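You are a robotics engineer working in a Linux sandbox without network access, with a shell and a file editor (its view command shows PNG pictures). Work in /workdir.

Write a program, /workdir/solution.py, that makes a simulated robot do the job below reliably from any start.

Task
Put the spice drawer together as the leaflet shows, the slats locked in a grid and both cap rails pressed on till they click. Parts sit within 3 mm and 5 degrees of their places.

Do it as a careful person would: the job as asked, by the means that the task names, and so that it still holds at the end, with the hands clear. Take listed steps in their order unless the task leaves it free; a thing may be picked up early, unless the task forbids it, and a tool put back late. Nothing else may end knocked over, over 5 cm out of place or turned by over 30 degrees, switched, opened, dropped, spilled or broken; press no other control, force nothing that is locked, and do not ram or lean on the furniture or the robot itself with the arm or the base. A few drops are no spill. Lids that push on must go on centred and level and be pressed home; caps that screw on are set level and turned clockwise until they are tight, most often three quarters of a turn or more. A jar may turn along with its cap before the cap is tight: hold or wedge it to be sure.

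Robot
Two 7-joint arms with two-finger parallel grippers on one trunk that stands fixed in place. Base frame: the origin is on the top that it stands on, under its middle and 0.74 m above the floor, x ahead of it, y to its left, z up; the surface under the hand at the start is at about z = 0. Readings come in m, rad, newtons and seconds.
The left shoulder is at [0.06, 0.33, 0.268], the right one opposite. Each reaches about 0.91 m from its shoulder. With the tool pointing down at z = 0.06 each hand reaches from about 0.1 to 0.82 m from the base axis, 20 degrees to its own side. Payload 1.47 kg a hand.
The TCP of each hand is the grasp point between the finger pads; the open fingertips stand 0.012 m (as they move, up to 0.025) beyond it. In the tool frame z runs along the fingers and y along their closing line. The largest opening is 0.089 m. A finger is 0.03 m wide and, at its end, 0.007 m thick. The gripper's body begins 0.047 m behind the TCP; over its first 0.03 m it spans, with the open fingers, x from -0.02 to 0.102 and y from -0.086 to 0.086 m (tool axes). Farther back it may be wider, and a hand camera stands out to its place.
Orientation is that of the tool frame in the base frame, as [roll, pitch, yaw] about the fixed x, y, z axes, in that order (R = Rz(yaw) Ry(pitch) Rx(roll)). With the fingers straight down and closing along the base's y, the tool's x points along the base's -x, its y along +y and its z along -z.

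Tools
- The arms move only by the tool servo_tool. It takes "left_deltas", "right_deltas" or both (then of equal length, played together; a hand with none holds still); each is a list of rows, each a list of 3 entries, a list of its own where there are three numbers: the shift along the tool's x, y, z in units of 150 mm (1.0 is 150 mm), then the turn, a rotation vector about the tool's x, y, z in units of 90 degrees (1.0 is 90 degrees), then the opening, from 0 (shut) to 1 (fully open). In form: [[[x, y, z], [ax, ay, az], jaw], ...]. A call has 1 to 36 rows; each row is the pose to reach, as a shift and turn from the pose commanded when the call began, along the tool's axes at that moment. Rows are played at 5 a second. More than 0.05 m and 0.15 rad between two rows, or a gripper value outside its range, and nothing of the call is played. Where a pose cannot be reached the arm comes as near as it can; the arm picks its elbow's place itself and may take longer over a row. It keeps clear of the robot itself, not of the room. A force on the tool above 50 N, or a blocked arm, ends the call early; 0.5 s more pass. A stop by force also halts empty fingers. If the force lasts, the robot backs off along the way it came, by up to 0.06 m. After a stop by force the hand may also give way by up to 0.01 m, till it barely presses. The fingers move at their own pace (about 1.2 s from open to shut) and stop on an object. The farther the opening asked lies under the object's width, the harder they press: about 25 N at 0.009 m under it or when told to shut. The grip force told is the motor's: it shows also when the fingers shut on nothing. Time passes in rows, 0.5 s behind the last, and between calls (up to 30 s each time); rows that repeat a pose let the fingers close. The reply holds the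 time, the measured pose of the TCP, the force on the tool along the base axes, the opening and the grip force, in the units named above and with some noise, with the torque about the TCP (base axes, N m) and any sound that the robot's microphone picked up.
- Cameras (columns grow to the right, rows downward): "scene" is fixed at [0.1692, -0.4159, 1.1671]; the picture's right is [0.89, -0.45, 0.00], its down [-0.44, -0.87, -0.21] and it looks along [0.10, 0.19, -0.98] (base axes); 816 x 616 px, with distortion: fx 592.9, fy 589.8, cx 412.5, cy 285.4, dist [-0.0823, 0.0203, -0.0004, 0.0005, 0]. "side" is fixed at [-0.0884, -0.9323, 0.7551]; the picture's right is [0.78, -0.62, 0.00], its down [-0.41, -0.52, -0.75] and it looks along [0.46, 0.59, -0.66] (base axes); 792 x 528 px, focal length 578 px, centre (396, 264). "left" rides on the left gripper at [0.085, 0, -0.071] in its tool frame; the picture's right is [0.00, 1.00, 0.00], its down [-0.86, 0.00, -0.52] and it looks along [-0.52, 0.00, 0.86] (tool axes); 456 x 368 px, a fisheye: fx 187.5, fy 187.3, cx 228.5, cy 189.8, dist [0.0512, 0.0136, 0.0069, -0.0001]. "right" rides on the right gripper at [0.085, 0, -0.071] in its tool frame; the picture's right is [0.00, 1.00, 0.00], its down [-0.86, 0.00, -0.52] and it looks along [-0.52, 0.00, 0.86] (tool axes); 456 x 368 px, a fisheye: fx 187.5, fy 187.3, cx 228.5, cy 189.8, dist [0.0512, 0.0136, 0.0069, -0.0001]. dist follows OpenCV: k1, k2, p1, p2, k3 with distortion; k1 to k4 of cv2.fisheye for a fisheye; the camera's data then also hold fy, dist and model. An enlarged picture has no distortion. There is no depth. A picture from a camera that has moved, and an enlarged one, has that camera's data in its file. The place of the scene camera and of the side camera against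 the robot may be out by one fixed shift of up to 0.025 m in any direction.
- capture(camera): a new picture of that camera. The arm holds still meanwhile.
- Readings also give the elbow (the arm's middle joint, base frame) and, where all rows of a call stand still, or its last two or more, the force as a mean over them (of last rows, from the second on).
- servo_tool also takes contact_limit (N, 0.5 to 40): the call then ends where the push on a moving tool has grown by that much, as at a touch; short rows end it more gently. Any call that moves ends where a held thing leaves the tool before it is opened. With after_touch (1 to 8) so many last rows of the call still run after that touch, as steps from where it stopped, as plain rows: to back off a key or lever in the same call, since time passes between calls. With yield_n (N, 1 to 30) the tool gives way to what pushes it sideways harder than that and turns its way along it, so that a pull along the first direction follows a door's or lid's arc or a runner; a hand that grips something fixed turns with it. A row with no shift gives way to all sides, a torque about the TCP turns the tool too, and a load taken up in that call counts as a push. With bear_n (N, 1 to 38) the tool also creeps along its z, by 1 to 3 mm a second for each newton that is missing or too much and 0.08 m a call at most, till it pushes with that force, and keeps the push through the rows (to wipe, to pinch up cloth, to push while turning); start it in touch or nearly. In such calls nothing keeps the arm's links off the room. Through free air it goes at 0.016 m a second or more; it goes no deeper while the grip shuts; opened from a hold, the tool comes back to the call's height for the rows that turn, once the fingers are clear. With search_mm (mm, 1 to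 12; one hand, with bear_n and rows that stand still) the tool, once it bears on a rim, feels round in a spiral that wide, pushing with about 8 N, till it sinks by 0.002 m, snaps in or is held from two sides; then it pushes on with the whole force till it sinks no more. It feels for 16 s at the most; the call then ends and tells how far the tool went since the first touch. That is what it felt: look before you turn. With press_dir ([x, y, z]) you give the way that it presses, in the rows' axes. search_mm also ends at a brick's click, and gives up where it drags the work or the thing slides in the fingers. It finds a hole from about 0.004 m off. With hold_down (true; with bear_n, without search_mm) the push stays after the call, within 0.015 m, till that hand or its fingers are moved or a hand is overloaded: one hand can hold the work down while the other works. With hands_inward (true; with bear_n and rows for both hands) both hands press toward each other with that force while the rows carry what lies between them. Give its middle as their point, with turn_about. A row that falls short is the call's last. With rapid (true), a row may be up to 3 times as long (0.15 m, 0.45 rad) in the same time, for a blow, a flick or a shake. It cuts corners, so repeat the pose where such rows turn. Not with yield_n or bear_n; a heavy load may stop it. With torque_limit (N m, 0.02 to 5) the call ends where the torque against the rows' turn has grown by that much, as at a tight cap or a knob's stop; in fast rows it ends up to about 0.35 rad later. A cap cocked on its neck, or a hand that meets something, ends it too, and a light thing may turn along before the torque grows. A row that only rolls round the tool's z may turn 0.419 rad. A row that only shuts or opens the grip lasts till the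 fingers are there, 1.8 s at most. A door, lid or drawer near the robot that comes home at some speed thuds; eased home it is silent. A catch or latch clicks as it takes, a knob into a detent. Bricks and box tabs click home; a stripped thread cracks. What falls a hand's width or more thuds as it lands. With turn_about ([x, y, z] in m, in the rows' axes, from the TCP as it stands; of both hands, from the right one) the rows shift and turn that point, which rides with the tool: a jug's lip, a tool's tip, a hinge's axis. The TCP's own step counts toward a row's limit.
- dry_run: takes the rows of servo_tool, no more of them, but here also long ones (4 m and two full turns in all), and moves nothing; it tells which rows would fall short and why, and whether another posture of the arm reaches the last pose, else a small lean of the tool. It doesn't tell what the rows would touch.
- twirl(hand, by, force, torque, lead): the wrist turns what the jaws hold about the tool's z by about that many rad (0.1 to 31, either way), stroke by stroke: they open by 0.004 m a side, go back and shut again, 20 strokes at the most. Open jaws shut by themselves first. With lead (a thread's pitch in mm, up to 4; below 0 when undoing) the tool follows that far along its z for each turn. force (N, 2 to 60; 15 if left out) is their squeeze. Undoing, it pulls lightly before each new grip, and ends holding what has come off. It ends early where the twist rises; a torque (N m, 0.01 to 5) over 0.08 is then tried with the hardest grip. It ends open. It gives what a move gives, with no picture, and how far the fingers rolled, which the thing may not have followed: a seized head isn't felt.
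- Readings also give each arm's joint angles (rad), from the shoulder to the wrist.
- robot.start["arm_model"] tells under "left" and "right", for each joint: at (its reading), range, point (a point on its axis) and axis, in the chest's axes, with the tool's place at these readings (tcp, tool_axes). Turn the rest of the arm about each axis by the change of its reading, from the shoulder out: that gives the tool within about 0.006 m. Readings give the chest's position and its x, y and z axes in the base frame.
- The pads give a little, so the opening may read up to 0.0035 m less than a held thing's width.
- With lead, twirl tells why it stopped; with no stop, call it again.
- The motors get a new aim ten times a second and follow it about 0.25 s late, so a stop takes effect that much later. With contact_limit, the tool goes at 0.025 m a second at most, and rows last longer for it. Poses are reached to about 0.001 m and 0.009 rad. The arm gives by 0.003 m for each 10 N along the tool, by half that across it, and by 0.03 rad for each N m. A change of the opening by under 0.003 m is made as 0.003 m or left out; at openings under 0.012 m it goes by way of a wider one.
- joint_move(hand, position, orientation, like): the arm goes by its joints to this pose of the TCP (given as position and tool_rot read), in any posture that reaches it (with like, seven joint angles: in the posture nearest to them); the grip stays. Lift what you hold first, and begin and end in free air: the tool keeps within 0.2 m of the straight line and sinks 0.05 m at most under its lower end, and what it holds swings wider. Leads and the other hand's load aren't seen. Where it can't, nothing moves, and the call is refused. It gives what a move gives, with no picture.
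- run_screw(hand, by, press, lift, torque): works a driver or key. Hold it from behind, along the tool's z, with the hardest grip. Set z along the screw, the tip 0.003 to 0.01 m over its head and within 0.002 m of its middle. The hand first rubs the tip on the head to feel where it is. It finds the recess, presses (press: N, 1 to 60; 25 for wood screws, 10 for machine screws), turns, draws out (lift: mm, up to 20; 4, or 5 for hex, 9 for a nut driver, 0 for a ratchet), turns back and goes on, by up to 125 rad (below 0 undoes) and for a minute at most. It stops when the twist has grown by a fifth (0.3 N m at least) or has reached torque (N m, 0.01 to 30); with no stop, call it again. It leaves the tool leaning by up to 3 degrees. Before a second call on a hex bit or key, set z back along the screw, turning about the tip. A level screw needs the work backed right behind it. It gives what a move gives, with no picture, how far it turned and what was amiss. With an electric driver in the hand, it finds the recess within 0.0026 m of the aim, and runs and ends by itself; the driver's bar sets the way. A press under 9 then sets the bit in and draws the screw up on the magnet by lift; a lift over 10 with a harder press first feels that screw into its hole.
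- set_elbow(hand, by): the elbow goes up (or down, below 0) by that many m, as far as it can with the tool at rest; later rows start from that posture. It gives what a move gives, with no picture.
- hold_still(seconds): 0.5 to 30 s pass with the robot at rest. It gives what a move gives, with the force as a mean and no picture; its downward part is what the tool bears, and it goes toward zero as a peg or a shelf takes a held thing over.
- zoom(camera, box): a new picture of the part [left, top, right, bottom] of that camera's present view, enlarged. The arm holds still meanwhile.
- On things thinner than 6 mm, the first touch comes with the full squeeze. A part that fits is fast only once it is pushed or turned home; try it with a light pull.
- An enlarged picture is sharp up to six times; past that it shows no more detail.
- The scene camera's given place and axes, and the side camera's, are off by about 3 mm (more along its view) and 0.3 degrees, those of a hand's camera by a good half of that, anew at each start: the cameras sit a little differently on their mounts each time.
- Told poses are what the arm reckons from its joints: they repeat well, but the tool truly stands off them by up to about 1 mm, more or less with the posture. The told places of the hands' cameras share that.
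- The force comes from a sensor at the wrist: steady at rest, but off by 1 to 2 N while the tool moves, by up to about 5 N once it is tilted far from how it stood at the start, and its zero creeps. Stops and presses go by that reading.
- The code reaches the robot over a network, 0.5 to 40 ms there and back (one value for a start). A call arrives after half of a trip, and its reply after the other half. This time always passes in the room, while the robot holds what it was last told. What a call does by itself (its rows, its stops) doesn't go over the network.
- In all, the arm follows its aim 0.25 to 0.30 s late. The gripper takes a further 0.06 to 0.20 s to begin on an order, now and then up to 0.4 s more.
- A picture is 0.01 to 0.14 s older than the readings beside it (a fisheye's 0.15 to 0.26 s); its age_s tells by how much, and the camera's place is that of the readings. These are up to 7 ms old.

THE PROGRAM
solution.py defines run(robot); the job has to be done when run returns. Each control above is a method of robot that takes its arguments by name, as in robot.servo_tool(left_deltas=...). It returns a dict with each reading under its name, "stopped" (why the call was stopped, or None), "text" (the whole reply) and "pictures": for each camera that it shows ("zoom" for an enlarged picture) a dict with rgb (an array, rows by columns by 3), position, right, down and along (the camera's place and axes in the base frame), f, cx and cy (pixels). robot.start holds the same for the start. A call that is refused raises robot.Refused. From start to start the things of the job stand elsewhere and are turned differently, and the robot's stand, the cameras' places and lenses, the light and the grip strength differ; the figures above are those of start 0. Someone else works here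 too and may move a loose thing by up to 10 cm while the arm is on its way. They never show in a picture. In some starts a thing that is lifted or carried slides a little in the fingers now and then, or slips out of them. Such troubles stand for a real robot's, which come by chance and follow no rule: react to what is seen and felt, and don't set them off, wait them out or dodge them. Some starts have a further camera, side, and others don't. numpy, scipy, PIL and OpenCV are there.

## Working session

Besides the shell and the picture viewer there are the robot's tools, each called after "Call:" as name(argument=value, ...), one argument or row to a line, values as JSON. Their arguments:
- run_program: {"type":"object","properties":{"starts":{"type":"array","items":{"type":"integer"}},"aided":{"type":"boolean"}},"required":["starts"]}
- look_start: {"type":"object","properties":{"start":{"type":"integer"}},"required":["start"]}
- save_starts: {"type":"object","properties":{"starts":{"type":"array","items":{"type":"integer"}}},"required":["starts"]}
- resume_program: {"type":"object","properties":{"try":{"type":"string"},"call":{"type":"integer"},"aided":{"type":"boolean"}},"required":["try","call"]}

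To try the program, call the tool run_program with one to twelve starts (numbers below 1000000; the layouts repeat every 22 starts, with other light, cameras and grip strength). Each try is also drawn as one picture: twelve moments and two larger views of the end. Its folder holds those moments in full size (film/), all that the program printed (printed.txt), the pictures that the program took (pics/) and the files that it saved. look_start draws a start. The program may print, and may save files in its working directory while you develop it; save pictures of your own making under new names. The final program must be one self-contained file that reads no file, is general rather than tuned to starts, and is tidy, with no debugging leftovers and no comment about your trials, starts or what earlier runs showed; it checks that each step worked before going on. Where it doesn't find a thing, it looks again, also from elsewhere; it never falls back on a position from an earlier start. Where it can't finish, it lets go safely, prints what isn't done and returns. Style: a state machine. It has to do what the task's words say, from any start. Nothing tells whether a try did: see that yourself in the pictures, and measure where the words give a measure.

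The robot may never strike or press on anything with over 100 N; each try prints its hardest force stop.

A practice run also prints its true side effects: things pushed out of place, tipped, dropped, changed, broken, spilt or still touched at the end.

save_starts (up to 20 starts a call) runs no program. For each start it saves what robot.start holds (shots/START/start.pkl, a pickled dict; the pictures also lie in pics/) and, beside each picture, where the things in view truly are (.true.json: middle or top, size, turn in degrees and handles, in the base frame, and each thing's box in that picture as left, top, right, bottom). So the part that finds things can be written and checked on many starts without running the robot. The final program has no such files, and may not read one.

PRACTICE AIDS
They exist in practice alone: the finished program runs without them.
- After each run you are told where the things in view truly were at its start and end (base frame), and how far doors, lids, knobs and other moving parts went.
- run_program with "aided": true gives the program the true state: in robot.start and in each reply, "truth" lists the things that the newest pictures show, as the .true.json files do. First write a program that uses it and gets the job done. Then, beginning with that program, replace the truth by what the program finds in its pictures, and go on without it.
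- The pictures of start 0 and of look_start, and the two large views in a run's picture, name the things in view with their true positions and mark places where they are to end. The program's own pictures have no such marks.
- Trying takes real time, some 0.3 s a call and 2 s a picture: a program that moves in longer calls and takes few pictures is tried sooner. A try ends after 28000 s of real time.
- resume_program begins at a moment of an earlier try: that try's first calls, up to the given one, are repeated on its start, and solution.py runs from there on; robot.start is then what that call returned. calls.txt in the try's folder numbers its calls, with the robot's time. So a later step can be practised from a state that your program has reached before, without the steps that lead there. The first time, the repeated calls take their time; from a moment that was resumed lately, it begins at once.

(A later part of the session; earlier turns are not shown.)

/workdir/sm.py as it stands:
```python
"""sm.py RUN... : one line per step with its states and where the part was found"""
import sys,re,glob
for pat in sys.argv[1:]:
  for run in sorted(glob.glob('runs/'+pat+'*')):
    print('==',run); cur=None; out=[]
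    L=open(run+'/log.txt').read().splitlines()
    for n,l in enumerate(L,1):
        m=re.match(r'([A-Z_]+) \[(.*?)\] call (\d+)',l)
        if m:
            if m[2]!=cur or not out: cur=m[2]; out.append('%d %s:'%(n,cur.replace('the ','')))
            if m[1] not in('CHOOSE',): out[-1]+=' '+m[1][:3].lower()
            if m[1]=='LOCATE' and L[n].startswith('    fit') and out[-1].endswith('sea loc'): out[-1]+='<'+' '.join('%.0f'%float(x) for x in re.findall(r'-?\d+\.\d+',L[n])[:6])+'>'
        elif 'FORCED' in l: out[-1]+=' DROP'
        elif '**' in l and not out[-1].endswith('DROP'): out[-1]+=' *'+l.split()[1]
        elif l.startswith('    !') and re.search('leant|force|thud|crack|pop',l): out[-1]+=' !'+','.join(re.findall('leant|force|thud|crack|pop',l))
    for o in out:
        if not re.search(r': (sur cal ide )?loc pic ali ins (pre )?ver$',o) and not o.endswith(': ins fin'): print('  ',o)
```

```bash
cd /workdir && cat src/b_shapes.py && cat tail_dev.py tail_drop.py && cat /tmp/cfg.py
```

```text
# ---------------------------------------------------------------- the kit and the gripper (mm)

PANEL_AT = 105.0
SHORT_AT = (-67.5, 0.0, 67.5)
LONG_AT = (33.5, -33.5)
WALL_AT = 138.0
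FLOOR_TOP, PANEL_TOP, WALL_TOP, RAIL_FOOT, RACK_FOOT = 8.0, 78.0, 90.0, 79.0, 5.0
LEAD_IN = 1.3


def between_slots(ends, slots, widen=0.0):
    """The ranges that are left between two ends by slots, each given as (middle, width)."""
    cuts = [middle + side * (width / 2 + widen) for middle, width in slots for side in (-1, 1)]
    cuts = sorted(cuts + list(ends))
    return list(zip(cuts[::2], cuts[1::2]))


def slotted(half_length, slots, y, root, mouth):
    """A strip from height root to height mouth, cut by slots that widen at the mouth."""
    ends, neck = (-half_length, half_length), mouth - 3 * np.sign(mouth - root)
    return ([box(x, y, (root, neck)) for x in between_slots(ends, slots)]
            + [box(x, y, (neck, mouth)) for x in between_slots(ends, slots, LEAD_IN)])


def frame_shape():
    grooves = [(side * PANEL_AT, 13) for side in (-1, 1)] + [(x, 7) for x in LONG_AT]
    boxes = [box((-120, 120), (-144, 144), (2, FLOOR_TOP))]
    mat_and_runners = [box((-135, 135), (-165, 165), (0, 2))]
    for side in (-1, 1):
        boxes += [box((-120, 120), (137 * side, 144 * side), (FLOOR_TOP, WALL_TOP))]
        boxes += slotted(120, grooves, (132 * side, 137 * side), FLOOR_TOP, WALL_TOP)
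        mat_and_runners += [box((-112, 112), (144 * side, 150 * side), (25, 60))]
    return Shape("frame", boxes, box((-120, 120), (-144, 144), (2, WALL_TOP)), mat_and_runners, 7)


def rack_shape(low, high):
    """The two combs that hold a part upright, in the part's axes; low and high are its faces."""
    pieces = [((low - 21, high + 21), (-RACK_FOOT, 0)), ((low - 21, low - 0.5), (0, 18)),
              ((high + 0.5, high + 21), (0, 18))]
    boxes = [box((38 * side, 62 * side), y, z) for side in (-1, 1) for y, z in pieces]
    return Shape("rack", boxes, boxes[0])


SHORT_SLOTS = [(y, 7) for y in SHORT_AT]
PANEL = [box((-136, 136), (-6, 2), (0, 70))] + slotted(136, SHORT_SLOTS, (2, 6), 0, 70)
FACE = box((-155, 155), (-34, -18), (0, 100))
FACING = ([box((-110, 110), (-18, -6), (0, 64)), box((-155, 155), (-32, -18), (0, 100))]
          + [box((-155, 155), (-34, -32), z) for z in ((0, 22), (78, 100))]
          + [box((125 * side, 155 * side), (-34, -32), (22, 78)) for side in (-1, 1)])
KNOB = box((-13, 13), (-50, -34), (37, 63))

FRAME = frame_shape()
BACK = Shape("back panel", PANEL, box((-136, 136), (-6, 6), (0, 70)))
FRONT = Shape("front", PANEL + FACING, FACE, [KNOB], aside=0,
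              handles=[box((-136, 136), (-18, 6), (0, 70)), KNOB])
SHORT = Shape("short slat", [box((-101.5, 101.5), (-3, 3), (0, 27))]
              + slotted(101.5, [(x, 7) for x in LONG_AT], (-3, 3), 27, 54),
              box((-101.5, 101.5), (-3, 3), (0, 54)))
LONG = Shape("long slat", [box((-136, 136), (-3, 3), (27, 54))]
             + slotted(136, SHORT_SLOTS, (-3, 3), 27, 0), box((-136, 136), (-3, 3), (0, 54)),
             lead=35)
RAIL = Shape("cap rail", [box((-120, 120), (-9, 9), (11, 14))]
             + [box((-120, 120), (6.2 * side, 9 * side), (0, 11)) for side in (-1, 1)],
             box((-120, 120), (-9, 9), (0, 14)), lead=10)
BAR = box((-80, 80), (-4, 4), (0, 21))
BATTEN = Shape("batten", [BAR], BAR)
RACKS = {BACK: rack_shape(-6, 6), FRONT: rack_shape(-34, 6), SHORT: rack_shape(-3, 3),
         LONG: rack_shape(-3, 3)}
SHEET = box((-210, 210), (-1, 1), (0, 297))
LEAFLET = Shape("leaflet", [SHEET], SHEET, [box((-208, 208), (3, 40), (30, 240))], 6, roll=-0.51)
TABLE = Obstacle(np.eye(4), np.array([box((-500, 1200), (-1200, 1200), (-100, 0))]))
FARTHEST = 0.72  # no hand or load goes farther ahead of the base
BEYOND = Obstacle(pose_of((FARTHEST, 0, 0)), np.array([box((0, 200), (-1200, 1200), (0, 1200))]))
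PILLAR = np.array([box((-65, 65), (-65, 65), (0, 380))])
UPPER_ARM = np.array([box((-55, 55), (-125, 125), (200, 340)),
                      box((-200, 65), (-90, 90), (340, 680))])

FULL_OPENING = 0.089
CAMERA = np.array([[0, -0.855, -0.519, 0.085],
                   [1, 0, 0, 0],
                   [0, -0.519, 0.855, -0.071],
                   [0, 0, 0, 1]])


def tip_reach(opening):
    """How far the fingertips stand beyond the TCP at an opening."""
    return np.interp(opening / MM, (0, 27, 55, 72, 89), (25, 24, 20.5, 17, 11.5)) * MM


def finger_boxes(opening):
    half, tip = opening / MM / 2, tip_reach(opening) / MM
    knuckle = 55 + 0.75 * half
    return np.array([piece for side in (-1, 1) for piece in (
        box((-15.5, 15.5), (side * half, side * (half + 7)), (tip - 9, tip)),
        box((-15.5, 15.5), (side * half, side * (half + 13)), (tip - 40, tip - 9)),
        box((-15, 15), (side * (half + 3), side * (half + 24)), (tip - 72, tip - 38)),
        box((-9, 9), (side * (half + 10), side * knuckle), (tip - 100, tip - 54)))])


PALM = np.array([box((-26, 26), (-53, 53), (-100, -47)), box((-38, 38), (-53, 53), (-190, -100))])
HOUSING = np.array([box((26, 111), (-17, 17), (-130, -66)), box((-65, -26), (-20, 20), (-125, -80)),
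                    box((-60, 60), (-60, 60), (-300, -190))])


def hand_boxes(opening):
    return np.concatenate([finger_boxes(opening), PALM, HOUSING])


# ================= development hooks
import pickle, time
_LOG = open('log.txt', 'w'); _VIEWS = []; _T0 = time.process_time(); _CTX = {'state': '', 't': 0}
np.set_printoptions(precision=4, suppress=True, linewidth=170)
def _show(p): return '(%.1f %.1f %.1f | %.2f %.2f %.2f)' % (*(p[:3, 3] * 1000), *Rotation.from_matrix(p[:3, :3]).as_euler('xyz', degrees=True))
def _log(*a): print(*a, file=_LOG, flush=True)
def _pack(things): return [(t.shape.name, t.pose, t.shape.boxes) for t in things if t.shape]
_look = Arm.look
def _look2(self, *a, **k):
    v = _look(self, *a, **k); v.n = len(_VIEWS); j = _CTX['job']
    _VIEWS.append(dict(tag=_CTX['state'], arm=self.name, told=v.told, focal=v.focal, centre=v.centre, rgb=v.image.astype(np.uint8), gripper=v.gripper, mount=self.mount, things=_pack(j.things()), truth=_CTX.get('truth'), held=self.held and (self.held.shape.name, self.hold)))
    if _CTX.get('truth') and j.part and _CTX['state'] not in ('survey', 'calibrate'):
        t = min(_CTX['truth'], key=lambda t: np.linalg.norm(t['centre'] - j.part.middle))
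        _log('    truth', t['name'], t['centre'], t['yaw'], t['tilt'], t['foot_top_z'], 'believed', j.part.middle)
    return v
Arm.look = _look2
_read = Arm.read
def _read2(self, reply):
    _CTX['t'] = reply.get('time_s', 0); self.reply = reply
    x = [l for l in reply.get('text', '').splitlines() if not l.startswith(('left_', 'right_', 'chest', 'time', 'stops so far', 'head pan')) and 'joints allow a turn' not in l and 'as much as was asked' not in l and 'picture' not in l]
    if x and _CTX['state']: _log('    !', self.name, ' / '.join(x)[:300])
    _read(self, reply)
Arm.read = _read2
_play = Arm.play
def _play2(self, path, **o):
    r = _play(self, path, **o)
    if not r and not o: _log('    short', self.name, len(path), _show(self.pose), 'of', _show(path[-1]), 'q', self.reply.get(self.name + '_joint angles'), self.stopped[:150])
    return r
Arm.play = _play2
_can = Arm.can_reach
def _can2(self, poses):
    r = _can(self, poses)
    if not r: _log('    no reach', self.name, [_show(p) for p in poses])
    return r
Arm.can_reach = _can2
_fit = Fit.__init__
def _fit2(self, thing, views, others, spread, *a, **k):
    _fit(self, thing, views, others, spread, *a, **k)
    if _CTX['state'] != 'calibrate':
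        pv = pose_of(k.get('pivot', thing.shape.middle))
        _log('    fit', thing.shape.name, 'v%d-%d' % (views[0].n, views[-1].n), _show(self.pose), 'step', np.round(step_between(thing.pose @ pv, self.pose @ pv) * 1000, 1), 'sup %.2f end %.2f n %d ev %.0f' % (self.support, self.end_support, self.seen, self.evidence))
Fit.__init__ = _fit2
_feel = Arm.feel
def _feel2(self, goal, force):
    r = _feel(self, goal, force); j = _CTX['job']
    if _CTX['state'] in ('insert', 'press', 'dislodge'):
        _log('      feel', r, _show(self.held.pose if self.held else self.pose), np.round(self.load, 2))
    return r
Arm.feel = _feel2
_misfit = Bench.misfit
def _misfit2(self, part, step):
    r = _misfit(self, part, step); _log('      misfit', np.round(r * 1000, 1)); return r
Bench.misfit = _misfit2
_STATES, _RESUME = [], None
def _state_of(j, state):
    T = j.things()
    if j.part is not None and j.part not in T: T = T + [j.part]
    return dict(state=state, things=_pack(T), fitted=[(T.index(p), x) for p, x in j.fitted.items()], done=9 - len(j.steps), part=j.part and T.index(j.part), source=j.source,
                arm=j.arm and j.arms.index(j.arm), grasp=j.grasp and tuple(j.grasp)[:6], flip=j.flip,
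                arms=[dict(mount=a.mount, held=bool(a.held), hold=a.hold, clicks=a.clicks, opening=a.opening) for a in j.arms])
def _resumed(j):
    S, j.survey = _RESUME, _survey.__get__(j)
    shapes = [FRAME, *KIT, *RACKS.values()]
    T = [Thing(next(s for s in shapes if s.name == n and (n != 'rack' or np.allclose(s.boxes, b))), p) for n, p, b in S['things']]
    j.frame, j.parts = T[0], [t for t in T[1:] if t.shape in (*RACKS, RAIL, LEAFLET)]
    j.fixtures = [t for t in T[1:] if t not in j.parts]
    j.fitted, j.steps, j.part = {T[i]: x for i, x in S['fitted']}, STEPS[S['done']:], S['part'] and T[S['part']]
    j.source, j.flip, j.grasp = S['source'], S['flip'], S['grasp'] and Grasp(*S['grasp'])
    j.arm = None if S['arm'] is None else j.arms[S['arm']]
    for a, s in zip(j.arms, S['arms']):
        a.mount, a.hold, a.clicks, a.opening, a.held = s['mount'], s['hold'], s['clicks'], s['opening'], j.part if s['held'] else None
    return State[S['state']]
def _wrap(name):
    f = getattr(Job, name)
    def g(self):
        _CTX['state'] = name; _CTX['job'] = self; _CTX.setdefault('seq', []).append(name)
        _STATES.append(_state_of(self, name.upper()))
        _log('%s [%s] call %d t=%.0f cpu=%.0f' % (name.upper(), self.steps[0].name if self.steps else '', _CTX['calls'], _CTX['t'], time.process_time() - _T0))
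        try: return f(self)
        except (Dropped, Blocked) as e:
            _log('    **', type(e).__name__, [_show(a.pose) for a in self.arms]); _CTX['seq'].append(type(e).__name__.upper()); raise
        finally:
            if name == 'calibrate': _log('    mounts', [_show(a.mount) for a in self.arms], _show(self.frame.pose))
            if name in ('pick', 'hand_over') and self.grasp: _log('    grasp', self.arm.name, 'q', self.grasp.quarter, 'along %.0f open %.0f w %.1f' % (self.grasp.along * 1000, self.grasp.opening * 1000, self.arm.width * 1000), _show(self.grasp.pose))
    setattr(Job, name, g)
for _s in State: _wrap(_s.name.lower())
_run, _survey = run, Job.survey
Job.survey = lambda j: _resumed(j) if _RESUME else _survey(j)
_choose = Job.choose
Job.choose = lambda j: State.FINISH if _RESUME and 9 - len(j.steps) >= _RESUME['done'] + _CTX.get('more', 1) else _choose(j)
class _Robot:
    def __init__(s, r): s._r = r
    def __getattr__(s, k):
        f = getattr(s._r, k)
        if k in ('start', 'Refused'): return f
        def g(**kw):
            _CTX['calls'] += 1
            try: r = f(**kw)
            except s._r.Refused as e:
                _log('    refused', k, str(e)[:200]); raise
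            if k == 'dry_run' and 'every row is in reach' not in r['text']: _log('    dry:', r['text'][:400].replace('\n', ' / '))
            if r.get('truth'): _CTX['truth'] = r['truth']
            return r
        return g
def run(robot):
    _CTX['calls'] = 0
    if _RESUME:
        robot.start['pictures'] = {n: robot.capture(camera=n)['pictures'][n] for n in ('left', 'right')}
        _CTX['calls'] = _RESUME['call'] + 2
    try: _run(_Robot(robot))
    finally:
        pickle.dump(_VIEWS, open('data.pkl', 'wb')); pickle.dump(_STATES, open('states.pkl', 'wb'))
        c = Counter(_CTX['seq']); base = dict(survey=1, calibrate=1, identify=1, choose=10, locate=9, pick=9, align=9, insert=9, verify=9, press=2, inspect=1, finish=1)
        print('extra', {k: v - base.get(k, 0) for k, v in c.items() if v != base.get(k, 0)}, 't=%.0f cpu=%.0f' % (_CTX['t'], time.process_time() - _T0))


# ================= forced drops (development only)
_move = Bench.move
_DROPPED = set()
def _move2(self, arm, goal):
    if not (_CTX['state'] == 'align' and arm.held and self.step.name not in _DROPPED and self.step.shape in DROP_SHAPES):
        return _move(self, arm, goal)
    _DROPPED.add(self.step.name)
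    rng = _CTX.setdefault('rng', np.random.default_rng(SEED + int(arm.robot.start['pictures']['left']['rgb'].sum())))
    def go(path):
        del arm.go
        cut = int(rng.integers(1, (len(path) if rng.random() < 0.5 else min(7, len(path))) + 1))
        arm.go(path[:cut]); _log('    FORCED DROP', cut, len(path), _show(arm.held.pose))
        arm.held, arm.opening = None, arm.width + 0.012
        arm.play(path[cut:cut + 3] + [path[min(cut + 2, len(path) - 1)]] * 4)
        raise Dropped
    arm.go = go
    _move(self, arm, goal)
Bench.move = _move2
_choose3 = Job.choose
Job.choose = lambda j: State.FINISH if 9 - len(j.steps) >= STOP_AFTER else _choose3(j)
STOP_AFTER = 99
SEED, DROP_SHAPES, STOP_AFTER = 21, (FRONT,), 2
```

```bash
cd /workdir && python sm.py 047 2>&1 | cut -c1-400 | head -40; python sm.py 046 2>&1 | cut -c1-330 | head -70
```

```text
== runs/047_start0
   1 back panel: sur cal ide sur ide loc pic ali ins ver
   136 front: loc pic ali DROP sea loc<322 -503 8 -66 -0 0> pic han ali ins ver
   197 right short slat: fin
== runs/047_start1
   63 front: loc pic ali DROP !thud *Dropped sea loc<328 -471 19 -39 0 -0> pic ali ins ver
   123 right short slat: fin
== runs/047_start10
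   1 back panel: sur cal ide loc pic ali *Dropped sea loc<398 -165 57 90 -19 97> pic han ali ins ver
   128 front: loc pic ali DROP !thud *Dropped sea loc<371 -502 8 -65 0 0> pic han ali ins ver
   190 right short slat: fin
== runs/047_start2
   154 front: loc pic ali DROP sea loc<331 -507 8 -68 0 -1> pic han ali ins ali ins ver
   226 right short slat: fin
== runs/047_start4
   87 front: loc pic ali DROP !thud *Dropped sea loc<325 -467 17 -35 -0 0> pic ali ins ver
   142 right short slat: fin
== runs/047_start5
   63 front: loc pic ali DROP sea loc<403 -172 79 -104 19 144> pic han han !thud res *Dropped sea loc<332 -4 16 -23 0 -180> pic ali ins ver
   151 right short slat: fin
== runs/047_start6
   60 front: loc pic ali DROP sea loc<339 -519 22 43 -0 0> pic ali ins ver
   114 right short slat: fin
== runs/047_start7
   130 front: loc pic ali DROP sea loc<297 -219 54 -24 -20 -65> pic ali ins ver
   184 right short slat: fin
== runs/047_start8
   144 front: loc pic ali DROP sea loc<311 -419 63 105 -0 0> pic han ali ins ver
   209 right short slat: fin
== runs/047_start9
   60 front: loc pic ali DROP sea loc<333 -504 8 -66 0 1> pic han ali ins ver
   123 right short slat: fin
== runs/046_start45
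   1 back panel: sur cal ide loc pic ali DROP sea loc<328 23 24 51 0 -180> pic res loc pic ali ins ali ins ver
   257 front: loc pic ali DROP sea loc<294 -450 88 114 1 -7> pic han ali ins ver
   317 right short slat: loc pic ali DROP sea loc<327 78 6 0 -0 -0> pic ali ins ver
   365 middle short slat: loc pic ali DROP sea loc<341 70 26 -90 -0 -0> pic han ali ins ver
   417 left short slat: loc pic ali DROP !thud *Dropped sea loc<351 126 6 -0 0 180> pic ali ins ver
   466 far long slat: loc pic *Dropped sea loc<332 -386 5 -0 0 180> pic ali DROP sea loc<339 -386 6 -0 0 -180> pic ali ins ver
   600 near long slat: loc loc pic ali *Dropped sea loc<331 -448 25 -106 -3 172> pic han ali ins ver
   653 right cap rail: loc pic ali DROP sea loc<364 -669 0 0 0 12> pic ali ins pre ver
   697 left cap rail: loc pic ali DROP sea loc<372 37 26 -23 -0 7> pic sea loc<370 40 28 0 -0 7> pic ali han han ali ins pre ver
== runs/046_start46
   1 back panel: sur cal ide loc pic ali DROP sea loc<331 21 24 51 -0 180> pic res loc pic ali *Dropped sea loc<401 -152 53 -0 -20 92> pic ali ins ver
   128 front: loc pic ali DROP sea loc dis sea loc<302 -442 50 90 0 2> pic han *Dropped sea loc<180 -467 35 73 -1 2> pic han *Dropped sea loc<208 -492 40 78 -2 19> loc pic han han res *Blocked rec han han res *Blocked rec han han res *Blocked rec res loc sea loc<700 212 31 69 -0 -89> pic res loc pic res loc pic res loc pic res l
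== runs/046_start47
   1 back panel: sur cal ide loc pic ali DROP sea loc<315 -11 29 90 0 178> pic han ali ins ver
   89 front: loc pic ali DROP sea loc<326 -265 58 -90 -20 -24> pic han ali ins ver
   149 right short slat: loc pic ali DROP !thud *Dropped sea loc<288 43 26 -90 -0 -18> pic han ali ins ver
   203 middle short slat: loc pic ali DROP sea loc<332 126 5 0 0 0> pic ali ins ver
   250 left short slat: loc pic ali DROP sea loc<327 175 5 0 -0 0> pic ali ins ver
   297 far long slat: loc pic ali !thud *Dropped sea loc<347 -385 5 -0 0 -180> pic ali ins ver
   382 near long slat: loc pic ali DROP sea loc<332 -433 5 -0 -0 -180> pic ali ins ver
   428 right cap rail: loc sea loc<500 -570 0 0 0 -4> pic ali DROP sea loc<501 -574 -0 0 -0 -4> pic ali ins pre ver
   486 left cap rail: loc pic ali DROP sea loc<257 308 0 0 0 2> pic ali ins ali ins ali ins ali ins ali ins ali ins ali ins ali ins ali ins pre ver
== runs/046_start48
   1 back panel: sur cal ide loc pic ali DROP sea loc dis sea loc<270 32 22 -62 0 180> pic han ali ins ver
   137 front: loc pic ali DROP sea loc<326 -507 52 90 -0 0> pic han ali ali ins ver
   206 right short slat: loc pic ali DROP !thud *Dropped sea loc<329 53 25 -90 -0 180> pic han res loc sea loc<553 226 2 -90 0 -134> pic han ali ins ver
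   284 middle short slat: loc pic ali DROP sea loc<347 -65 51 90 -24 -2> pic han ali ins ver
   337 left short slat: loc pic ali DROP sea loc<331 189 25 -90 0 175> pic han ali ins ver
   388 far long slat: loc pic ali DROP sea loc<349 -221 77 -0 8 72> pic ali ins ver
   437 near long slat: loc sea loc<330 -433 6 -0 0 0> pic ali DROP sea loc<308 -192 75 -90 7 80> pic han ali ins ver
   499 right cap rail: loc pic ali DROP sea loc<412 -618 2 0 1 4> pic ali ins pre ver
   543 left cap rail: loc pic ali DROP !thud *Dropped sea loc<303 301 1 0 0 31> pic ali ins pre ver
== runs/046_start49
   1 back panel: sur cal ide loc pic ali DROP sea loc<296 -9 28 90 0 179> pic han ali ins ver
   112 front: loc pic ali DROP sea loc<389 -185 70 -96 21 152> pic han !thud *Blocked rec *Dropped sea loc<370 25 20 -8 0 -180> pic res loc pic res loc pic res loc pic res loc pic res loc pic res loc pic res loc pic res loc pic res loc pic res fin
== runs/046_start50
   1 back panel: sur cal ide loc pic ali DROP sea loc<329 32 23 -62 0 180> pic han ali ins ver
   91 front: loc pic ali DROP sea loc<349 -488 46 84 -5 -10> pic han ali ins ver
   154 right short slat: loc pic ali DROP !thud *Dropped sea loc<343 8 25 -90 -0 -0> pic han ali ins ver
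   208 middle short slat: loc pic ali DROP sea loc<329 126 6 -0 0 -180> pic ali !thud *Dropped sea loc<350 21 6 -24 -0 0> pic ali ins ver
   277 left short slat: loc pic ali DROP !thud *Dropped sea loc<333 174 6 -0 0 180> pic ali ins ver
   325 far long slat: loc pic ali DROP sea loc<333 -385 5 -0 0 180> pic ali ins ver
   373 near long slat: loc loc pic ali DROP sea loc<331 -272 81 90 -8 -128> pic han ali ins ver
   426 right cap rail: loc pic ali DROP !thud *Dropped sea loc dis loc pic ali ins pre ver
   476 left cap rail: loc pic han han res *Dropped sea !thud loc loc pic ali DROP !thud *Dropped sea loc<349 127 32 90 0 116> pic han ali han han ali ins pre ver
```

```bash
cd /workdir && cat t33.py && grep -n -A14 "^PICK \[the front\]" runs/047_start5/log.txt | sed -n 1,80p | cut -c1-230
```

```text
from dev import *
H=pickle.load(open('hands.pkl','rb'))
for run,k,d in H:
    arm=FakeArm(d['arm']); arm.mount=d['mount']; v=mkview(d,{d['arm']:arm})
    T=[Thing(SHAPES.get(n) or next(r for r in RACKS.values() if np.allclose(r.boxes,b)),p) for n,p,b in d['things']]
    part=max((t for t in T if t.shape in (*RACKS,RAIL)),key=lambda t:t.middle[2])
    S=pickle.load(open(run+'/states.pkl','rb')); hold=None
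    for s in S:
        if s['state']=='HAND_OVER':
            a=s['arms'][1-['left','right'].index(d['arm'])]
            if a['held'] and s['things'][s['part']][0]==part.shape.name and s['done']<=9:
                tool=part.pose@inverse(a['hold'])
                if abs(tool[2,2]+0.707)<0.05 and (hold is None or True) and np.linalg.norm(tool[:3,3]-MEETING)<0.12: hold=a['hold']; w=s['grasp'][1]
    if hold is None: print(run,k,'?'); continue
    hand=Obstacle(part.pose@inverse(hold),hand_boxes(w)); closing=np.abs(hold[1,:3]); pivot=inverse(hold)[:3,3]
    f0=Fit(part,[v],[hand],spread_of(3,0.02)); 
    f1=Fit(part,[v],[hand],spread_of(5-3.5*closing,0.01+0.12*closing),pivot=pivot)
    pv=pose_of(pivot)
    if not f0.sure or f1.support>f0.support+0.04: print(run[5:],k,part.shape.name,'al %.0f'%(pivot[0]*1000),' | '.join('%.2f %.2f %s'%(f.support,f.end_support,np.round(step_between(part.pose@pv,f.pose@pv)*1000)) for f in (f0,f1)))
66:PICK [the front] call 99 t=235 cpu=42
67-    grasp right q 0 along 0 open 40 w 15.9 (0.0 -26.0 98.4 | 180.00 0.00 -0.00)
68-ALIGN [the front] call 105 t=244 cpu=42
69-    FORCED DROP 11 22 (353.3 -329.6 120.8 | 0.21 0.28 -32.03)
70-    ** Dropped ['(280.1 559.8 330.0 | -179.91 -0.11 0.00)', '(310.7 -275.5 218.8 | 179.97 0.29 -51.17)']
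71-SEARCH [the front] call 107 t=250 cpu=42
72-    fit frame v28-34 (315.1 -180.2 0.0 | 0.00 -0.00 0.19) step [-0.3  0.8  0.   0.  -0.   1.7] sup 0.59 end 0.57 n 2752 ev 657
73-    fit long slat v28-34 (330.7 -385.0 5.1 | 0.38 -0.09 0.17) step [-0.1  0.3 -0.5  6.3 -2.9  0.5] sup 0.69 end 0.63 n 1670 ev 570
74-    fit long slat v28-34 (330.7 -434.6 4.2 | 1.20 0.05 -179.81) step [ 0.4  0.6 -1.6 21.1  2.3  0.5] sup 0.67 end 0.61 n 1723 ev 554
75-    fit cap rail v28-34 (328.9 276.4 0.4 | -0.20 -0.05 -159.73) step [ 0.7 -0.2  0.2 -3.5  1.5 -0.1] sup 0.69 end 0.67 n 45 ev 15
76-    fit cap rail v28-34 (311.4 -654.2 -1.6 | 1.05 -0.00 150.42) step [ 0.1  0.4 -2.6 18.2  8.1  3.7] sup 0.67 end 0.70 n 1006 ev 318
77-    fit short slat v28-34 (329.1 125.2 6.3 | -0.24 0.06 0.13) step [-1.3 -0.   0.2 -4.1  1.3 -0.6] sup 0.45 end 0.72 n 156 ev 16
78-    fit short slat v28-34 (329.8 77.3 5.9 | 0.57 0.09 -179.98) step [ 0.7 -0.3  0.3 10.2  1.8 -2. ] sup 0.56 end 0.71 n 229 ev 49
79-    fit short slat v28-34 (330.1 172.9 5.5 | 0.29 0.13 -179.81) step [ 0.2  0.3 -0.5  5.   1.8  0.4] sup 0.61 end 0.59 n 126 ev 32
80-    fit front v28-34 (202.3 -184.5 3.8 | -4.71 2.15 -90.45) step [  5.7  -3.7  -2.6 -81.9  38.   -9.6] sup 0.18 end 0.17 n 3605 ev -612
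--
91:PICK [the front] call 130 t=304 cpu=58
92-    grasp right q 1 along -0 open 50 w 25.5 (0.0 -60.0 50.0 | 90.00 0.00 -180.00)
93-HAND_OVER [the front] call 136 t=314 cpu=58
94-    fit front v36-36 (370.0 -19.8 189.4 | -43.65 -2.44 -3.36) step [  2.7  -0.7   0.7  19.3   6.5 -70.3] sup 0.63 end 0.22 n 329 ev 91
95-    fit front v36-36 (368.4 -19.8 189.8 | -43.88 -2.58 -3.26) step [  0.9  -0.7   1.2  15.2   3.7 -70.7] sup 0.61 end 0.19 n 328 ev 84
96-    grasp right q 1 along -0 open 50 w 25.5 (0.0 -60.0 50.0 | 90.00 0.00 -180.00)
97-HAND_OVER [the front] call 147 t=341 cpu=61
98-    fit front v37-37 (368.6 -13.6 188.6 | -42.53 -2.63 -2.29) step [ -2.5   4.7   5.7  26.3 -12.7  12. ] sup 0.56 end 0.15 n 344 ev 72
99-    fit front v37-37 (378.8 -24.5 191.6 | -43.29 -2.20 -2.90) step [ 8.8 -3.8  1.2 12.3  0.   9.3] sup 0.52 end 0.24 n 336 ev 56
100-    ! left heard: thud / stopped in row 1 (right hand): the held thing left the tool; the commanded pose is now the measured one
101-    short left 1 (316.3 35.7 276.5 | 137.40 -2.81 -2.18) of (316.5 35.8 276.3 | 137.47 -2.63 -2.29) q [-0.218, -0.771, 0.618, 2.597, 1.227, 1.255, -0.213] stopped in row 1 (right hand): the held thing left the tool; the comman
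102-    grasp right q 1 along -0 open 50 w 25.5 (0.0 -60.0 50.0 | 90.00 0.00 -180.00)
103-RESTAGE [the front] call 161 t=368 cpu=63
104-    ** Dropped ['(280.0 559.8 330.4 | 179.79 0.00 -0.06)', '(364.4 -32.4 266.3 | 179.91 0.29 179.62)']
105-SEARCH [the front] call 164 t=377 cpu=63
--
124:PICK [the front] call 187 t=427 cpu=75
125-    grasp right q 0 along 0 open 28 w 15.9 (0.0 -26.0 98.4 | 180.00 0.00 180.00)
126-ALIGN [the front] call 193 t=436 cpu=75
127-    ! right right hand out of reach, approached as far as the arm can: row 1
128-    fit frame v46-47 (314.9 -181.5 -0.0 | -0.00 -0.00 0.11) step [-1.  -0.9 -0.  -0.  -0.  -0.6] sup 0.72 end 0.64 n 558 ev 204
129-    fit front v46-46 (233.1 -182.9 119.3 | -0.14 -0.41 -90.32) step [ 0.5  0.2 -1.  -4.  -8.1 -0.8] sup 0.71 end 0.56 n 203 ev 74
130-    fit front v46-46 (233.4 -181.6 117.9 | 0.03 0.09 -90.29) step [ 0.2  0.3  9.6 -1.1  0.7 -0.3] sup 0.69 end 0.46 n 202 ev 69
131-INSERT [the front] call 197 t=443 cpu=76
132-      feel False (209.9 -181.4 113.2 | -0.02 0.05 -89.98) [-0.1  -0.7  -5.7   0.11  0.04  0.  ]
133-      feel False (210.7 -181.9 106.4 | -0.02 0.17 -89.98) [-0.4  -0.7  -5.7   0.11  0.01  0.  ]
134-      feel False (209.5 -181.8 99.5 | -0.02 0.05 -89.98) [ 0.   -0.6  -5.9   0.11  0.06 -0.01]
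135-      feel False (209.3 -181.8 92.2 | -0.02 0.05 -89.98) [ 0.2  -0.7  -5.2   0.12  0.09 -0.01]
136-      feel False (210.6 -181.3 85.2 | -0.02 0.17 -89.98) [-0.2  -0.8  -5.6   0.14  0.04  0.01]
137-      feel False (210.8 -181.7 78.4 | 0.15 0.05 -89.92) [ 1.6  -1.   -6.    0.13  0.02 -0.01]
138-      feel False (211.0 -181.7 71.3 | 0.09 0.05 -89.98) [ 0.6  -0.9  -5.5   0.15  0.02  0.04]
```

```bash
cd /workdir && cat src/c_vision.py
```

```text
# ---------------------------------------------------------------- pictures and edge fitting

EDGE_CONTRAST = 0.02  # the slope of brightness, against brightness, at which an edge counts half
DARK = 30  # added to brightness, so that the grain in dark parts does not pass for edges
BENEFIT = 0.04  # the support that a fit may lack and still be preferred for its plainer pose


def spread_of(shift_mm, turn):
    return np.concatenate([np.broadcast_to(shift_mm, 3) * MM, np.broadcast_to(turn, 3)])


class View:
    """An enlarged picture of a hand's camera; it follows that camera's calibration."""

    def __init__(self, picture, arm):
        self.arm = arm
        self.told = np.eye(4)
        self.told[:3] = np.transpose([picture[k] for k in ("right", "down", "along", "position")])
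        self.told[:3, :3] = Rotation.from_matrix(self.told[:3, :3]).as_matrix()
        self.focal = float(picture["f"])
        self.centre = np.array([picture["cx"], picture["cy"]]) - 0.5
        self.image = picture["rgb"].astype(np.float32)
        self.size = np.array(self.image.shape[1::-1])
        self.gripper = arm.pose, np.concatenate([finger_boxes(arm.width), PALM])

    @property
    def pose(self):
        return self.told @ self.arm.mount

    def project(self, points):
        """Pixels and depths of points of the base frame."""
        pose = self.pose
        local = (points - pose[:3, 3]) @ pose[:3, :3]
        depth = np.maximum(local[..., 2], 1e-3)
        return self.centre + self.focal * local[..., :2] / depth[..., None], depth

    def rays(self, pixels):
        """The rays through pixels, of depth one."""
        flat = (pixels - self.centre) / self.focal
        return np.concatenate([flat, np.ones_like(flat[..., :1])], axis=-1) @ self.pose[:3, :3].T

    def inside(self, pixels, margin=4):
        return ((pixels > margin) & (pixels < self.size - 1 - margin)).all(axis=-1)

    def visible(self, thing, others):
        """Indices of the thing's edge points that this view shows."""
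        shape, eye = thing.shape, self.pose[:3, 3]
        points = apply(thing.pose, shape.points + 0.25 * MM * shape.outward)
        rays = points - eye
        sideways = np.abs((unit(rays) * (shape.tangents @ thing.pose[:3, :3].T)).sum(axis=1)) < 0.95
        chosen = np.nonzero(self.inside(self.project(points)[0]) & sideways)[0]
        chosen = chosen[Solid(thing.placed).first_hit(eye, rays[chosen])[0] > 1]
        hit = solid_of(others, self.gripper).first_hit(eye, rays[chosen])[0]
        return chosen[hit > 1 - 2 * MM / np.linalg.norm(rays[chosen], axis=1)]

    @cached_property
    def segments(self):
        """The picture's straight edges, as pairs of pixels."""
        grey = np.clip(112 * np.log(1 + self.image / DARK).mean(axis=2), 0, 255).astype(np.uint8)
        found = cv2.createLineSegmentDetector(cv2.LSD_REFINE_STD, 0.8, 0.6, 1.0).detect(grey)[0]
        found = np.zeros((0, 2, 2)) if found is None else found.reshape(-1, 2, 2).astype(float)
        return found[np.linalg.norm(found[:, 1] - found[:, 0], axis=1) > 7]

    def edges_near(self, pixels, along, stretch, reach, count=4):
        """Offsets (px, along the normal) and strengths (0 to 1) of the edges near each pixel."""
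        normal = along[:, ::-1] * (-1, 1)
        steps = np.arange(-reach - 3, reach + 4)
        sweep = np.linspace(-0.5, 0.5, 7)[:, None] * (stretch[:, None] * along)[:, None]
        grid = pixels[:, None, None] + steps[:, None, None] * normal[:, None, None] + sweep[:, None]
        grid = grid.reshape(len(pixels), -1, 2).astype(np.float32)
        strip = cv2.remap(self.image, grid, None, cv2.INTER_LINEAR, borderMode=cv2.BORDER_REPLICATE)
        strip = strip.reshape(len(pixels), len(steps), -1, 3).mean(axis=2)
        slope = (2 * (strip[:, 3:-1] - strip[:, 1:-3]) + strip[:, 4:] - strip[:, :-4]) / 8
        slope = np.sqrt((slope ** 2).mean(axis=2))
        before, here, after = slope[:, :-2], slope[:, 1:-1], slope[:, 2:]
        peak = (here >= before) & (here > after)
        offset = steps[3:-3] + 0.5 * (before - after) / np.minimum(before - 2 * here + after, -1e-9)
        faint = EDGE_CONTRAST * (strip[:, 3:-3].mean(axis=2) + DARK)
        strength = np.where(peak, here ** 2 / (here ** 2 + faint ** 2), 0)
        best = np.argsort(-strength * (1 - 0.3 * np.abs(steps[3:-3]) / reach), axis=1)[:, :count]
        return (np.take_along_axis(np.where(peak, offset, 0), best, 1),
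                np.take_along_axis(strength, best, 1))


class Match:
    """A thing's visible edge points, each with the edges that the views show near it.

    Offsets are in metres at the point's depth. A step is a shift and a turn of the thing in its
    own axes, about the pivot; slopes tells how a step moves each point across its edge.
    """

    def __init__(self, thing, views, others, spread, pivot):
        shape, turn = thing.shape, thing.pose[:3, :3]
        rows = [(np.zeros((0, 6)), np.zeros((0, 4)), np.zeros((0, 4)), np.zeros(0),
                 np.zeros(0, int), np.zeros(0, int))]
        for number, view in enumerate(views):
            index = view.visible(thing, others)
            if len(index) == 0:
                continue
            points = apply(thing.pose, shape.points[index])
            pixels, depth = view.project(points)
            ahead = view.project(points + 3 * MM * shape.tangents[index] @ turn.T)[0] - pixels
            along, pixel_size = unit(ahead), depth / view.focal
            normal = along[:, ::-1] * (-1, 1)
            lean = -((pixels - view.centre) * normal).sum(axis=1) / view.focal
            across = np.column_stack([normal, lean]) @ view.pose[:3, :3].T @ turn
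            slopes = np.hstack([across, np.cross(shape.points[index] - pivot, across)])
            reach = (2.5 * np.linalg.norm(slopes * spread, axis=1) + MM) / pixel_size
            stretch = np.clip(np.linalg.norm(ahead, axis=1), 4, 14)
            offsets, strengths = view.edges_near(pixels, along, stretch,
                                                 int(np.clip(reach.max(), 4, 90)))
            rows.append((slopes, offsets * pixel_size[:, None], strengths,
                         np.hypot(0.3 * MM, 0.6 * pixel_size), index, np.full(len(index), number)))
        (self.slopes, self.offsets, self.strengths, self.blur, self.index,
         self.view) = map(np.concatenate, zip(*rows))
        self.crosswise = shape.tangents[self.index, 0] == 0

    def agreement(self, step, slack):
        """How well each point meets each of its edges after a step."""
        miss = self.offsets - (self.slopes @ step)[:, None]
        return self.strengths * np.exp(-0.5 * miss ** 2 / (self.blur ** 2 + slack ** 2)[:, None])

    def best_of(self, steps, slack, spread):
        """The step, of many, that a sample of the points agrees with best."""
        stride = 1 + len(self.blur) // 500
        moves = (steps @ self.slopes[::stride].T).astype(np.float32)
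        blur = (2 * (self.blur[::stride] ** 2 + slack ** 2)).astype(np.float32)
        agreement = np.zeros_like(moves)
        for offsets, strengths in zip(*(a[::stride].T.astype(np.float32)
                                        for a in (self.offsets, self.strengths))):
            misses = (offsets - moves) ** 2 / blur
            np.maximum(agreement, strengths / (1 + misses / 2) ** 2, out=agreement)
        unlikely = 0.5 * ((steps / spread) ** 2).sum(axis=1)
        return steps[np.argmax(stride * agreement.sum(axis=1) - unlikely)]

    def pull(self, step, slack):
        """Each point's wanted offset and its weight, for a least squares step."""
        agreement = self.agreement(step, slack)
        best = agreement.argmax(axis=1)[:, None]
        weight = np.take_along_axis(agreement, best, 1)[:, 0] / (self.blur ** 2 + slack ** 2)
        return np.take_along_axis(self.offsets, best, 1)[:, 0], weight


class Fit:
    """The pose of a thing that agrees best with the views, within a spread about its pose.

    spread holds the doubt in the shift along and the turn about the thing's own axes. support
    is the share of its visible edges that the views show, end_support that of its cross edges;
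    cov is the doubt that is left, as a covariance.
    """

    def __init__(self, thing, views, others, spread, pivot=None):
        spread = np.asarray(spread, float)
        pivot = thing.shape.middle if pivot is None else pivot
        self.pose, self.support, self.end_support, self.seen = thing.pose, 0.0, 0.0, 0
        self.cov, taken = np.diag(spread ** 2), np.zeros(6)
        for narrowing in (1.0, 0.3, 0.0):
            guess = Thing(thing.shape, self.pose)
            self.match = Match(guess, views, others, narrowing * spread, pivot)
            if len(self.match.blur) < 10:
                return
            step = self._search(spread, taken) if narrowing == 1 else np.zeros(6)
            step = self._polish(step, spread, taken, 0)
            taken += step
            self.pose = self.pose @ pose_of(pivot + step[:3], step[3:]) @ pose_of(-pivot)
        agreement = self.match.agreement(step, 0).max(axis=1)
        ends = agreement[self.match.crosswise]
        self.support, self.seen = agreement.mean(), len(agreement)
        self.end_support = ends.sum() / max(len(ends), 4)

    @property
    def good(self):
        return self.support > 0.42 and self.end_support > 0.3

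    @property
    def sure(self):
        return self.support > 0.57 and self.end_support > 0.48

    @property
    def evidence(self):
        return self.seen * (self.support - 0.35)

    def _search(self, spread, taken):
        """A step found by ever closer random trials and by scans along each axis."""
        match, random, step = self.match, np.random.default_rng(0), np.zeros(6)
        size = np.median(np.linalg.norm(match.slopes * spread, axis=1))
        for scale, count in ((1.2, 600), (0.4, 200), (0.15, 100)):
            trials = np.vstack([step, step + scale * spread * random.normal(size=(count, 6))])
            step = match.best_of(trials, 0.15 * scale * size, spread)
        step = self._polish(step, spread, taken, 0.1 * size)
        for axis in range(6):
            trials = np.tile(step, (62, 1))
            trials[1:, axis] = np.linspace(-2.5, 2.5, 61) * spread[axis]
            step = match.best_of(trials, 0.04 * size, spread)
        return step

    def _polish(self, step, spread, taken, slack):
        """The step after a few rounds of weighted least squares."""
        slopes = self.match.slopes
        for _ in range(6):
            wanted, weight = self.match.pull(step, slack)
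            weighted = 0.2 * slopes.T * weight
            stiffness = weighted @ slopes + np.diag(spread ** -2.0)
            step = np.linalg.solve(stiffness, weighted @ wanted - taken / spread ** 2)
        self.cov = np.linalg.inv(stiffness)
        return step


def fit_mounts(frame, views, others):
    """Finds how the cameras sit on the hands, and the frame's pose, from views all round it."""
    arms = list(dict.fromkeys(view.arm for view in views))
    pivot, wobble = frame.shape.middle, np.diag(spread_of(0.3, 0.001) ** 2)
    prior = np.concatenate([spread_of((5, 5, 0.3), (0.001, 0.001, 0.02))]
                           + [spread_of((1.5, 1.5, 3), 0.003)] * len(arms)) ** -2.0
    for spread in (spread_of(3, 0.006), spread_of(1, 0.003)):
        middle = frame.pose @ pose_of(pivot)
        stiffness = np.diag(prior)
        pull = -prior * np.concatenate([(0, 0, frame.pose[2, 3], 0, 0, 0)]
                                       + [step_between(np.eye(4), arm.mount) for arm in arms])
        for view in views:
            fit = Fit(frame, [view], others, spread)
            lever, first = transport(inverse(middle) @ view.pose), 6 + 6 * arms.index(view.arm)
            slopes = np.eye(6, len(prior))
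            slopes[:, first:first + 6] = -lever
            weighted = slopes.T @ np.linalg.inv(fit.cov + lever @ wobble @ lever.T)
            stiffness += weighted @ slopes
            pull += weighted @ step_between(middle, fit.pose @ pose_of(pivot))
        steps = [pose_of(*step) for step in np.linalg.solve(stiffness, pull).reshape(-1, 2, 3)]
        frame.pose = levelled(middle @ steps[0] @ pose_of(-pivot))
        for arm, step in zip(arms, steps[1:]):
            arm.mount = arm.mount @ step
```

```bash
cd /workdir && cat dev.py | head -70; cat t34.py; cat stuck.py
```

```text
"""dev harness: loads src/*.py into this module"""
import glob, pickle, sys, time, json, os
exec(compile(''.join(open(f).read() for f in sorted(glob.glob('/workdir/src/*.py'))), '/workdir/_all.py', 'exec'))
open('/workdir/_all.py','w').write(''.join(open(f).read() for f in sorted(glob.glob('/workdir/src/*.py'))))
from view import tile
np.set_printoptions(precision=4, suppress=True, linewidth=170)
class FakeArm:
    def __init__(s, name): s.name=name; s.mount=np.eye(4)
def mkview(d, arms):
    v=View.__new__(View); v.arm=arms[d['arm']]; v.told=d['told']; v.focal=d['focal']; v.centre=d['centre']; v.rgb=d['rgb']
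    v.image=d['rgb'].astype(np.float32); v.size=np.array(v.image.shape[1::-1]); v.gripper=d['gripper']; v.tag=d.get('tag'); return v
def loadviews(path):
    arms={n:FakeArm(n) for n in ('left','right')}
    return [mkview(d,arms) for d in pickle.load(open(path,'rb'))], arms
def draw(v, things, others=(), s=2, gain=1.4, label='', crop=None):
    im=v.image[:,:,::-1]
    im=(255*(im/255.)**(1/gain)).astype(np.uint8)
    im=cv2.resize(im,None,fx=s,fy=s,interpolation=cv2.INTER_CUBIC)
    cols=[(0,255,0),(255,255,0),(0,0,255),(255,0,255),(0,255,255),(255,128,0)]
    for k,t in enumerate(things):
        idx=v.visible(t,[o for o in list(things)+list(others) if o is not t])
        px=(v.project(apply(t.pose,t.shape.points[idx]))[0]+0.5)*s-0.5
        for p in px: cv2.circle(im,(int(p[0]*16),int(p[1]*16)),10,cols[k%6],-1,cv2.LINE_AA,4)
    cv2.putText(im,label,(2,14),0,0.5,(0,255,0),1)
    if crop is not None: im=im[crop[1]*s:crop[3]*s,crop[0]*s:crop[2]*s]
    return im
def upright(x,y,z,yaw): return pose_of((x,y,z),(0,0,np.radians(yaw)))
def true_things(start):
    T={}
    for f in glob.glob(f'/workdir/shots/{start%22}/pics/*.true.json'):
        j=json.load(open(f)); j=j if isinstance(j,list) else j.get('things')
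        for t in j: T[(t['name'],tuple(t['centre']))]=t
    return list(T.values())
def thing_from_truth(t):
    n=t['name']; c=np.array(t['centre']); yaw=t['yaw']
    sh={'drawer frame':FRAME,'drawer back panel':BACK,'spice drawer front':FRONT,'short divider slat':SHORT,'long divider slat':LONG,'cap rail':RAIL}.get(n)
    if sh is None: return None
    return sh,c,yaw
def show(p): return '(%.1f %.1f %.1f | %.2f %.2f %.2f)'%(*(p[:3,3]*1000),*Rotation.from_matrix(p[:3,:3]).as_euler('xyz',degrees=True))
def scene_of(start):
    out=[]
    for t in true_things(start):
        r=thing_from_truth(t)
        if r is None: continue
        sh,c,yaw=r
        if sh in (FRAME,RAIL): yaw+=90
        p=upright(*c,yaw)@pose_of(-sh.middle)
        out.append(Thing(sh,p))
    out+= [Thing(BATTEN,upright(0.33,0.229,0,0)),Thing(BATTEN,upright(0.33,-0.590,0,0))]
    out+=[Thing(RACKS[t.shape],t.pose) for t in out if t.shape in RACKS and t.pose[2,3]>0.003]
    return out
SHAPES={s.name:s for s in (FRAME,BACK,FRONT,SHORT,LONG,RAIL,BATTEN,LEAFLET)}
class Run:
    """views of a run with the things and mounts as they were believed"""
        s.d=pickle.load(open(path+'/data.pkl','rb')); s.arms={n:FakeArm(n) for n in ('left','right')}
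        for d in s.d: s.arms[d['arm']].mount=d['mount']
    def view(s,k): v=mkview(s.d[k],s.arms); v.n=k; return v
    def things(s,k):
        out=[]
        for name,pose,boxes in s.d[k]['things']:
            sh=SHAPES.get(name) or next(r for r in RACKS.values() if np.allclose(r.boxes,boxes))
            out.append(Thing(sh,pose))
        return out
    def tags(s,tag): return [k for k,d in enumerate(s.d) if d['tag']==tag]
def put(ims, cols=2, path='v/a.png'):
    h=max(i.shape[0] for i in ims); w=max(i.shape[1] for i in ims); rows=-(-len(ims)//cols)
    out=np.zeros((rows*h,cols*w,3),np.uint8)
    for k,i in enumerate(ims): out[k//cols*h:k//cols*h+i.shape[0],k%cols*w:k%cols*w+i.shape[1]]=i
    cv2.imwrite(path,out)
from dev import *
import sys
R=Run('runs/'+sys.argv[1]); ims=[]
for k in map(int,sys.argv[2:]):
    v=R.view(k); T=R.things(k)
    part=max((t for t in T if t.shape in (*RACKS,RAIL)),key=lambda t:t.middle[2])
    ims.append(draw(v,[part],[],s=2,label=str(k)))
put(ims,2)
"""the job at a line of a run's log, offline"""
from t17 import *
import re
def job_at(run,line):
    L=open(f'runs/{run}/log.txt').read().splitlines()
    k=sum(1 for l in L[:line] if re.match('[A-Z]',l))-1
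    S=pickle.load(open(f'runs/{run}/states.pkl','rb'))[k]
    j=Job(FR); shapes=[FRAME,*KIT,*RACKS.values()]
    T=[Thing(next(s for s in shapes if s.name==n and (n!='rack' or np.allclose(s.boxes,b))),p) for n,p,b in S['things']]
    j.frame,j.parts=T[0],[t for t in T[1:] if t.shape in (*RACKS,RAIL,LEAFLET)]
    j.fixtures=[t for t in T[1:] if t not in j.parts]
    j.fitted,j.steps,j.part={T[i]:x for i,x in S['fitted']},STEPS[S['done']:],S['part'] and T[S['part']]
    return j
CASES=(('028_start1',279),('028_start3',466),('028_start3',665),('028_start8',328),('028_start8',410),('028_start14',679),('028_start14',796))
if __name__=='__main__':
    for c in CASES:
        j=job_at(*c); t=time.time(); o=list(itertools.islice(j.options(j.part.pose),3)); print(c,show(j.part.pose),'%.1fs'%(time.time()-t))
        for a,g in o: print('   ',a.name,g.quarter,'al %.0f w %.1f op %.1f cost %.1f'%(g.along*1000,g.width*1000,g.opening*1000,g.cost),show(j.part.pose@g.pose),bool(g.in_line))
```

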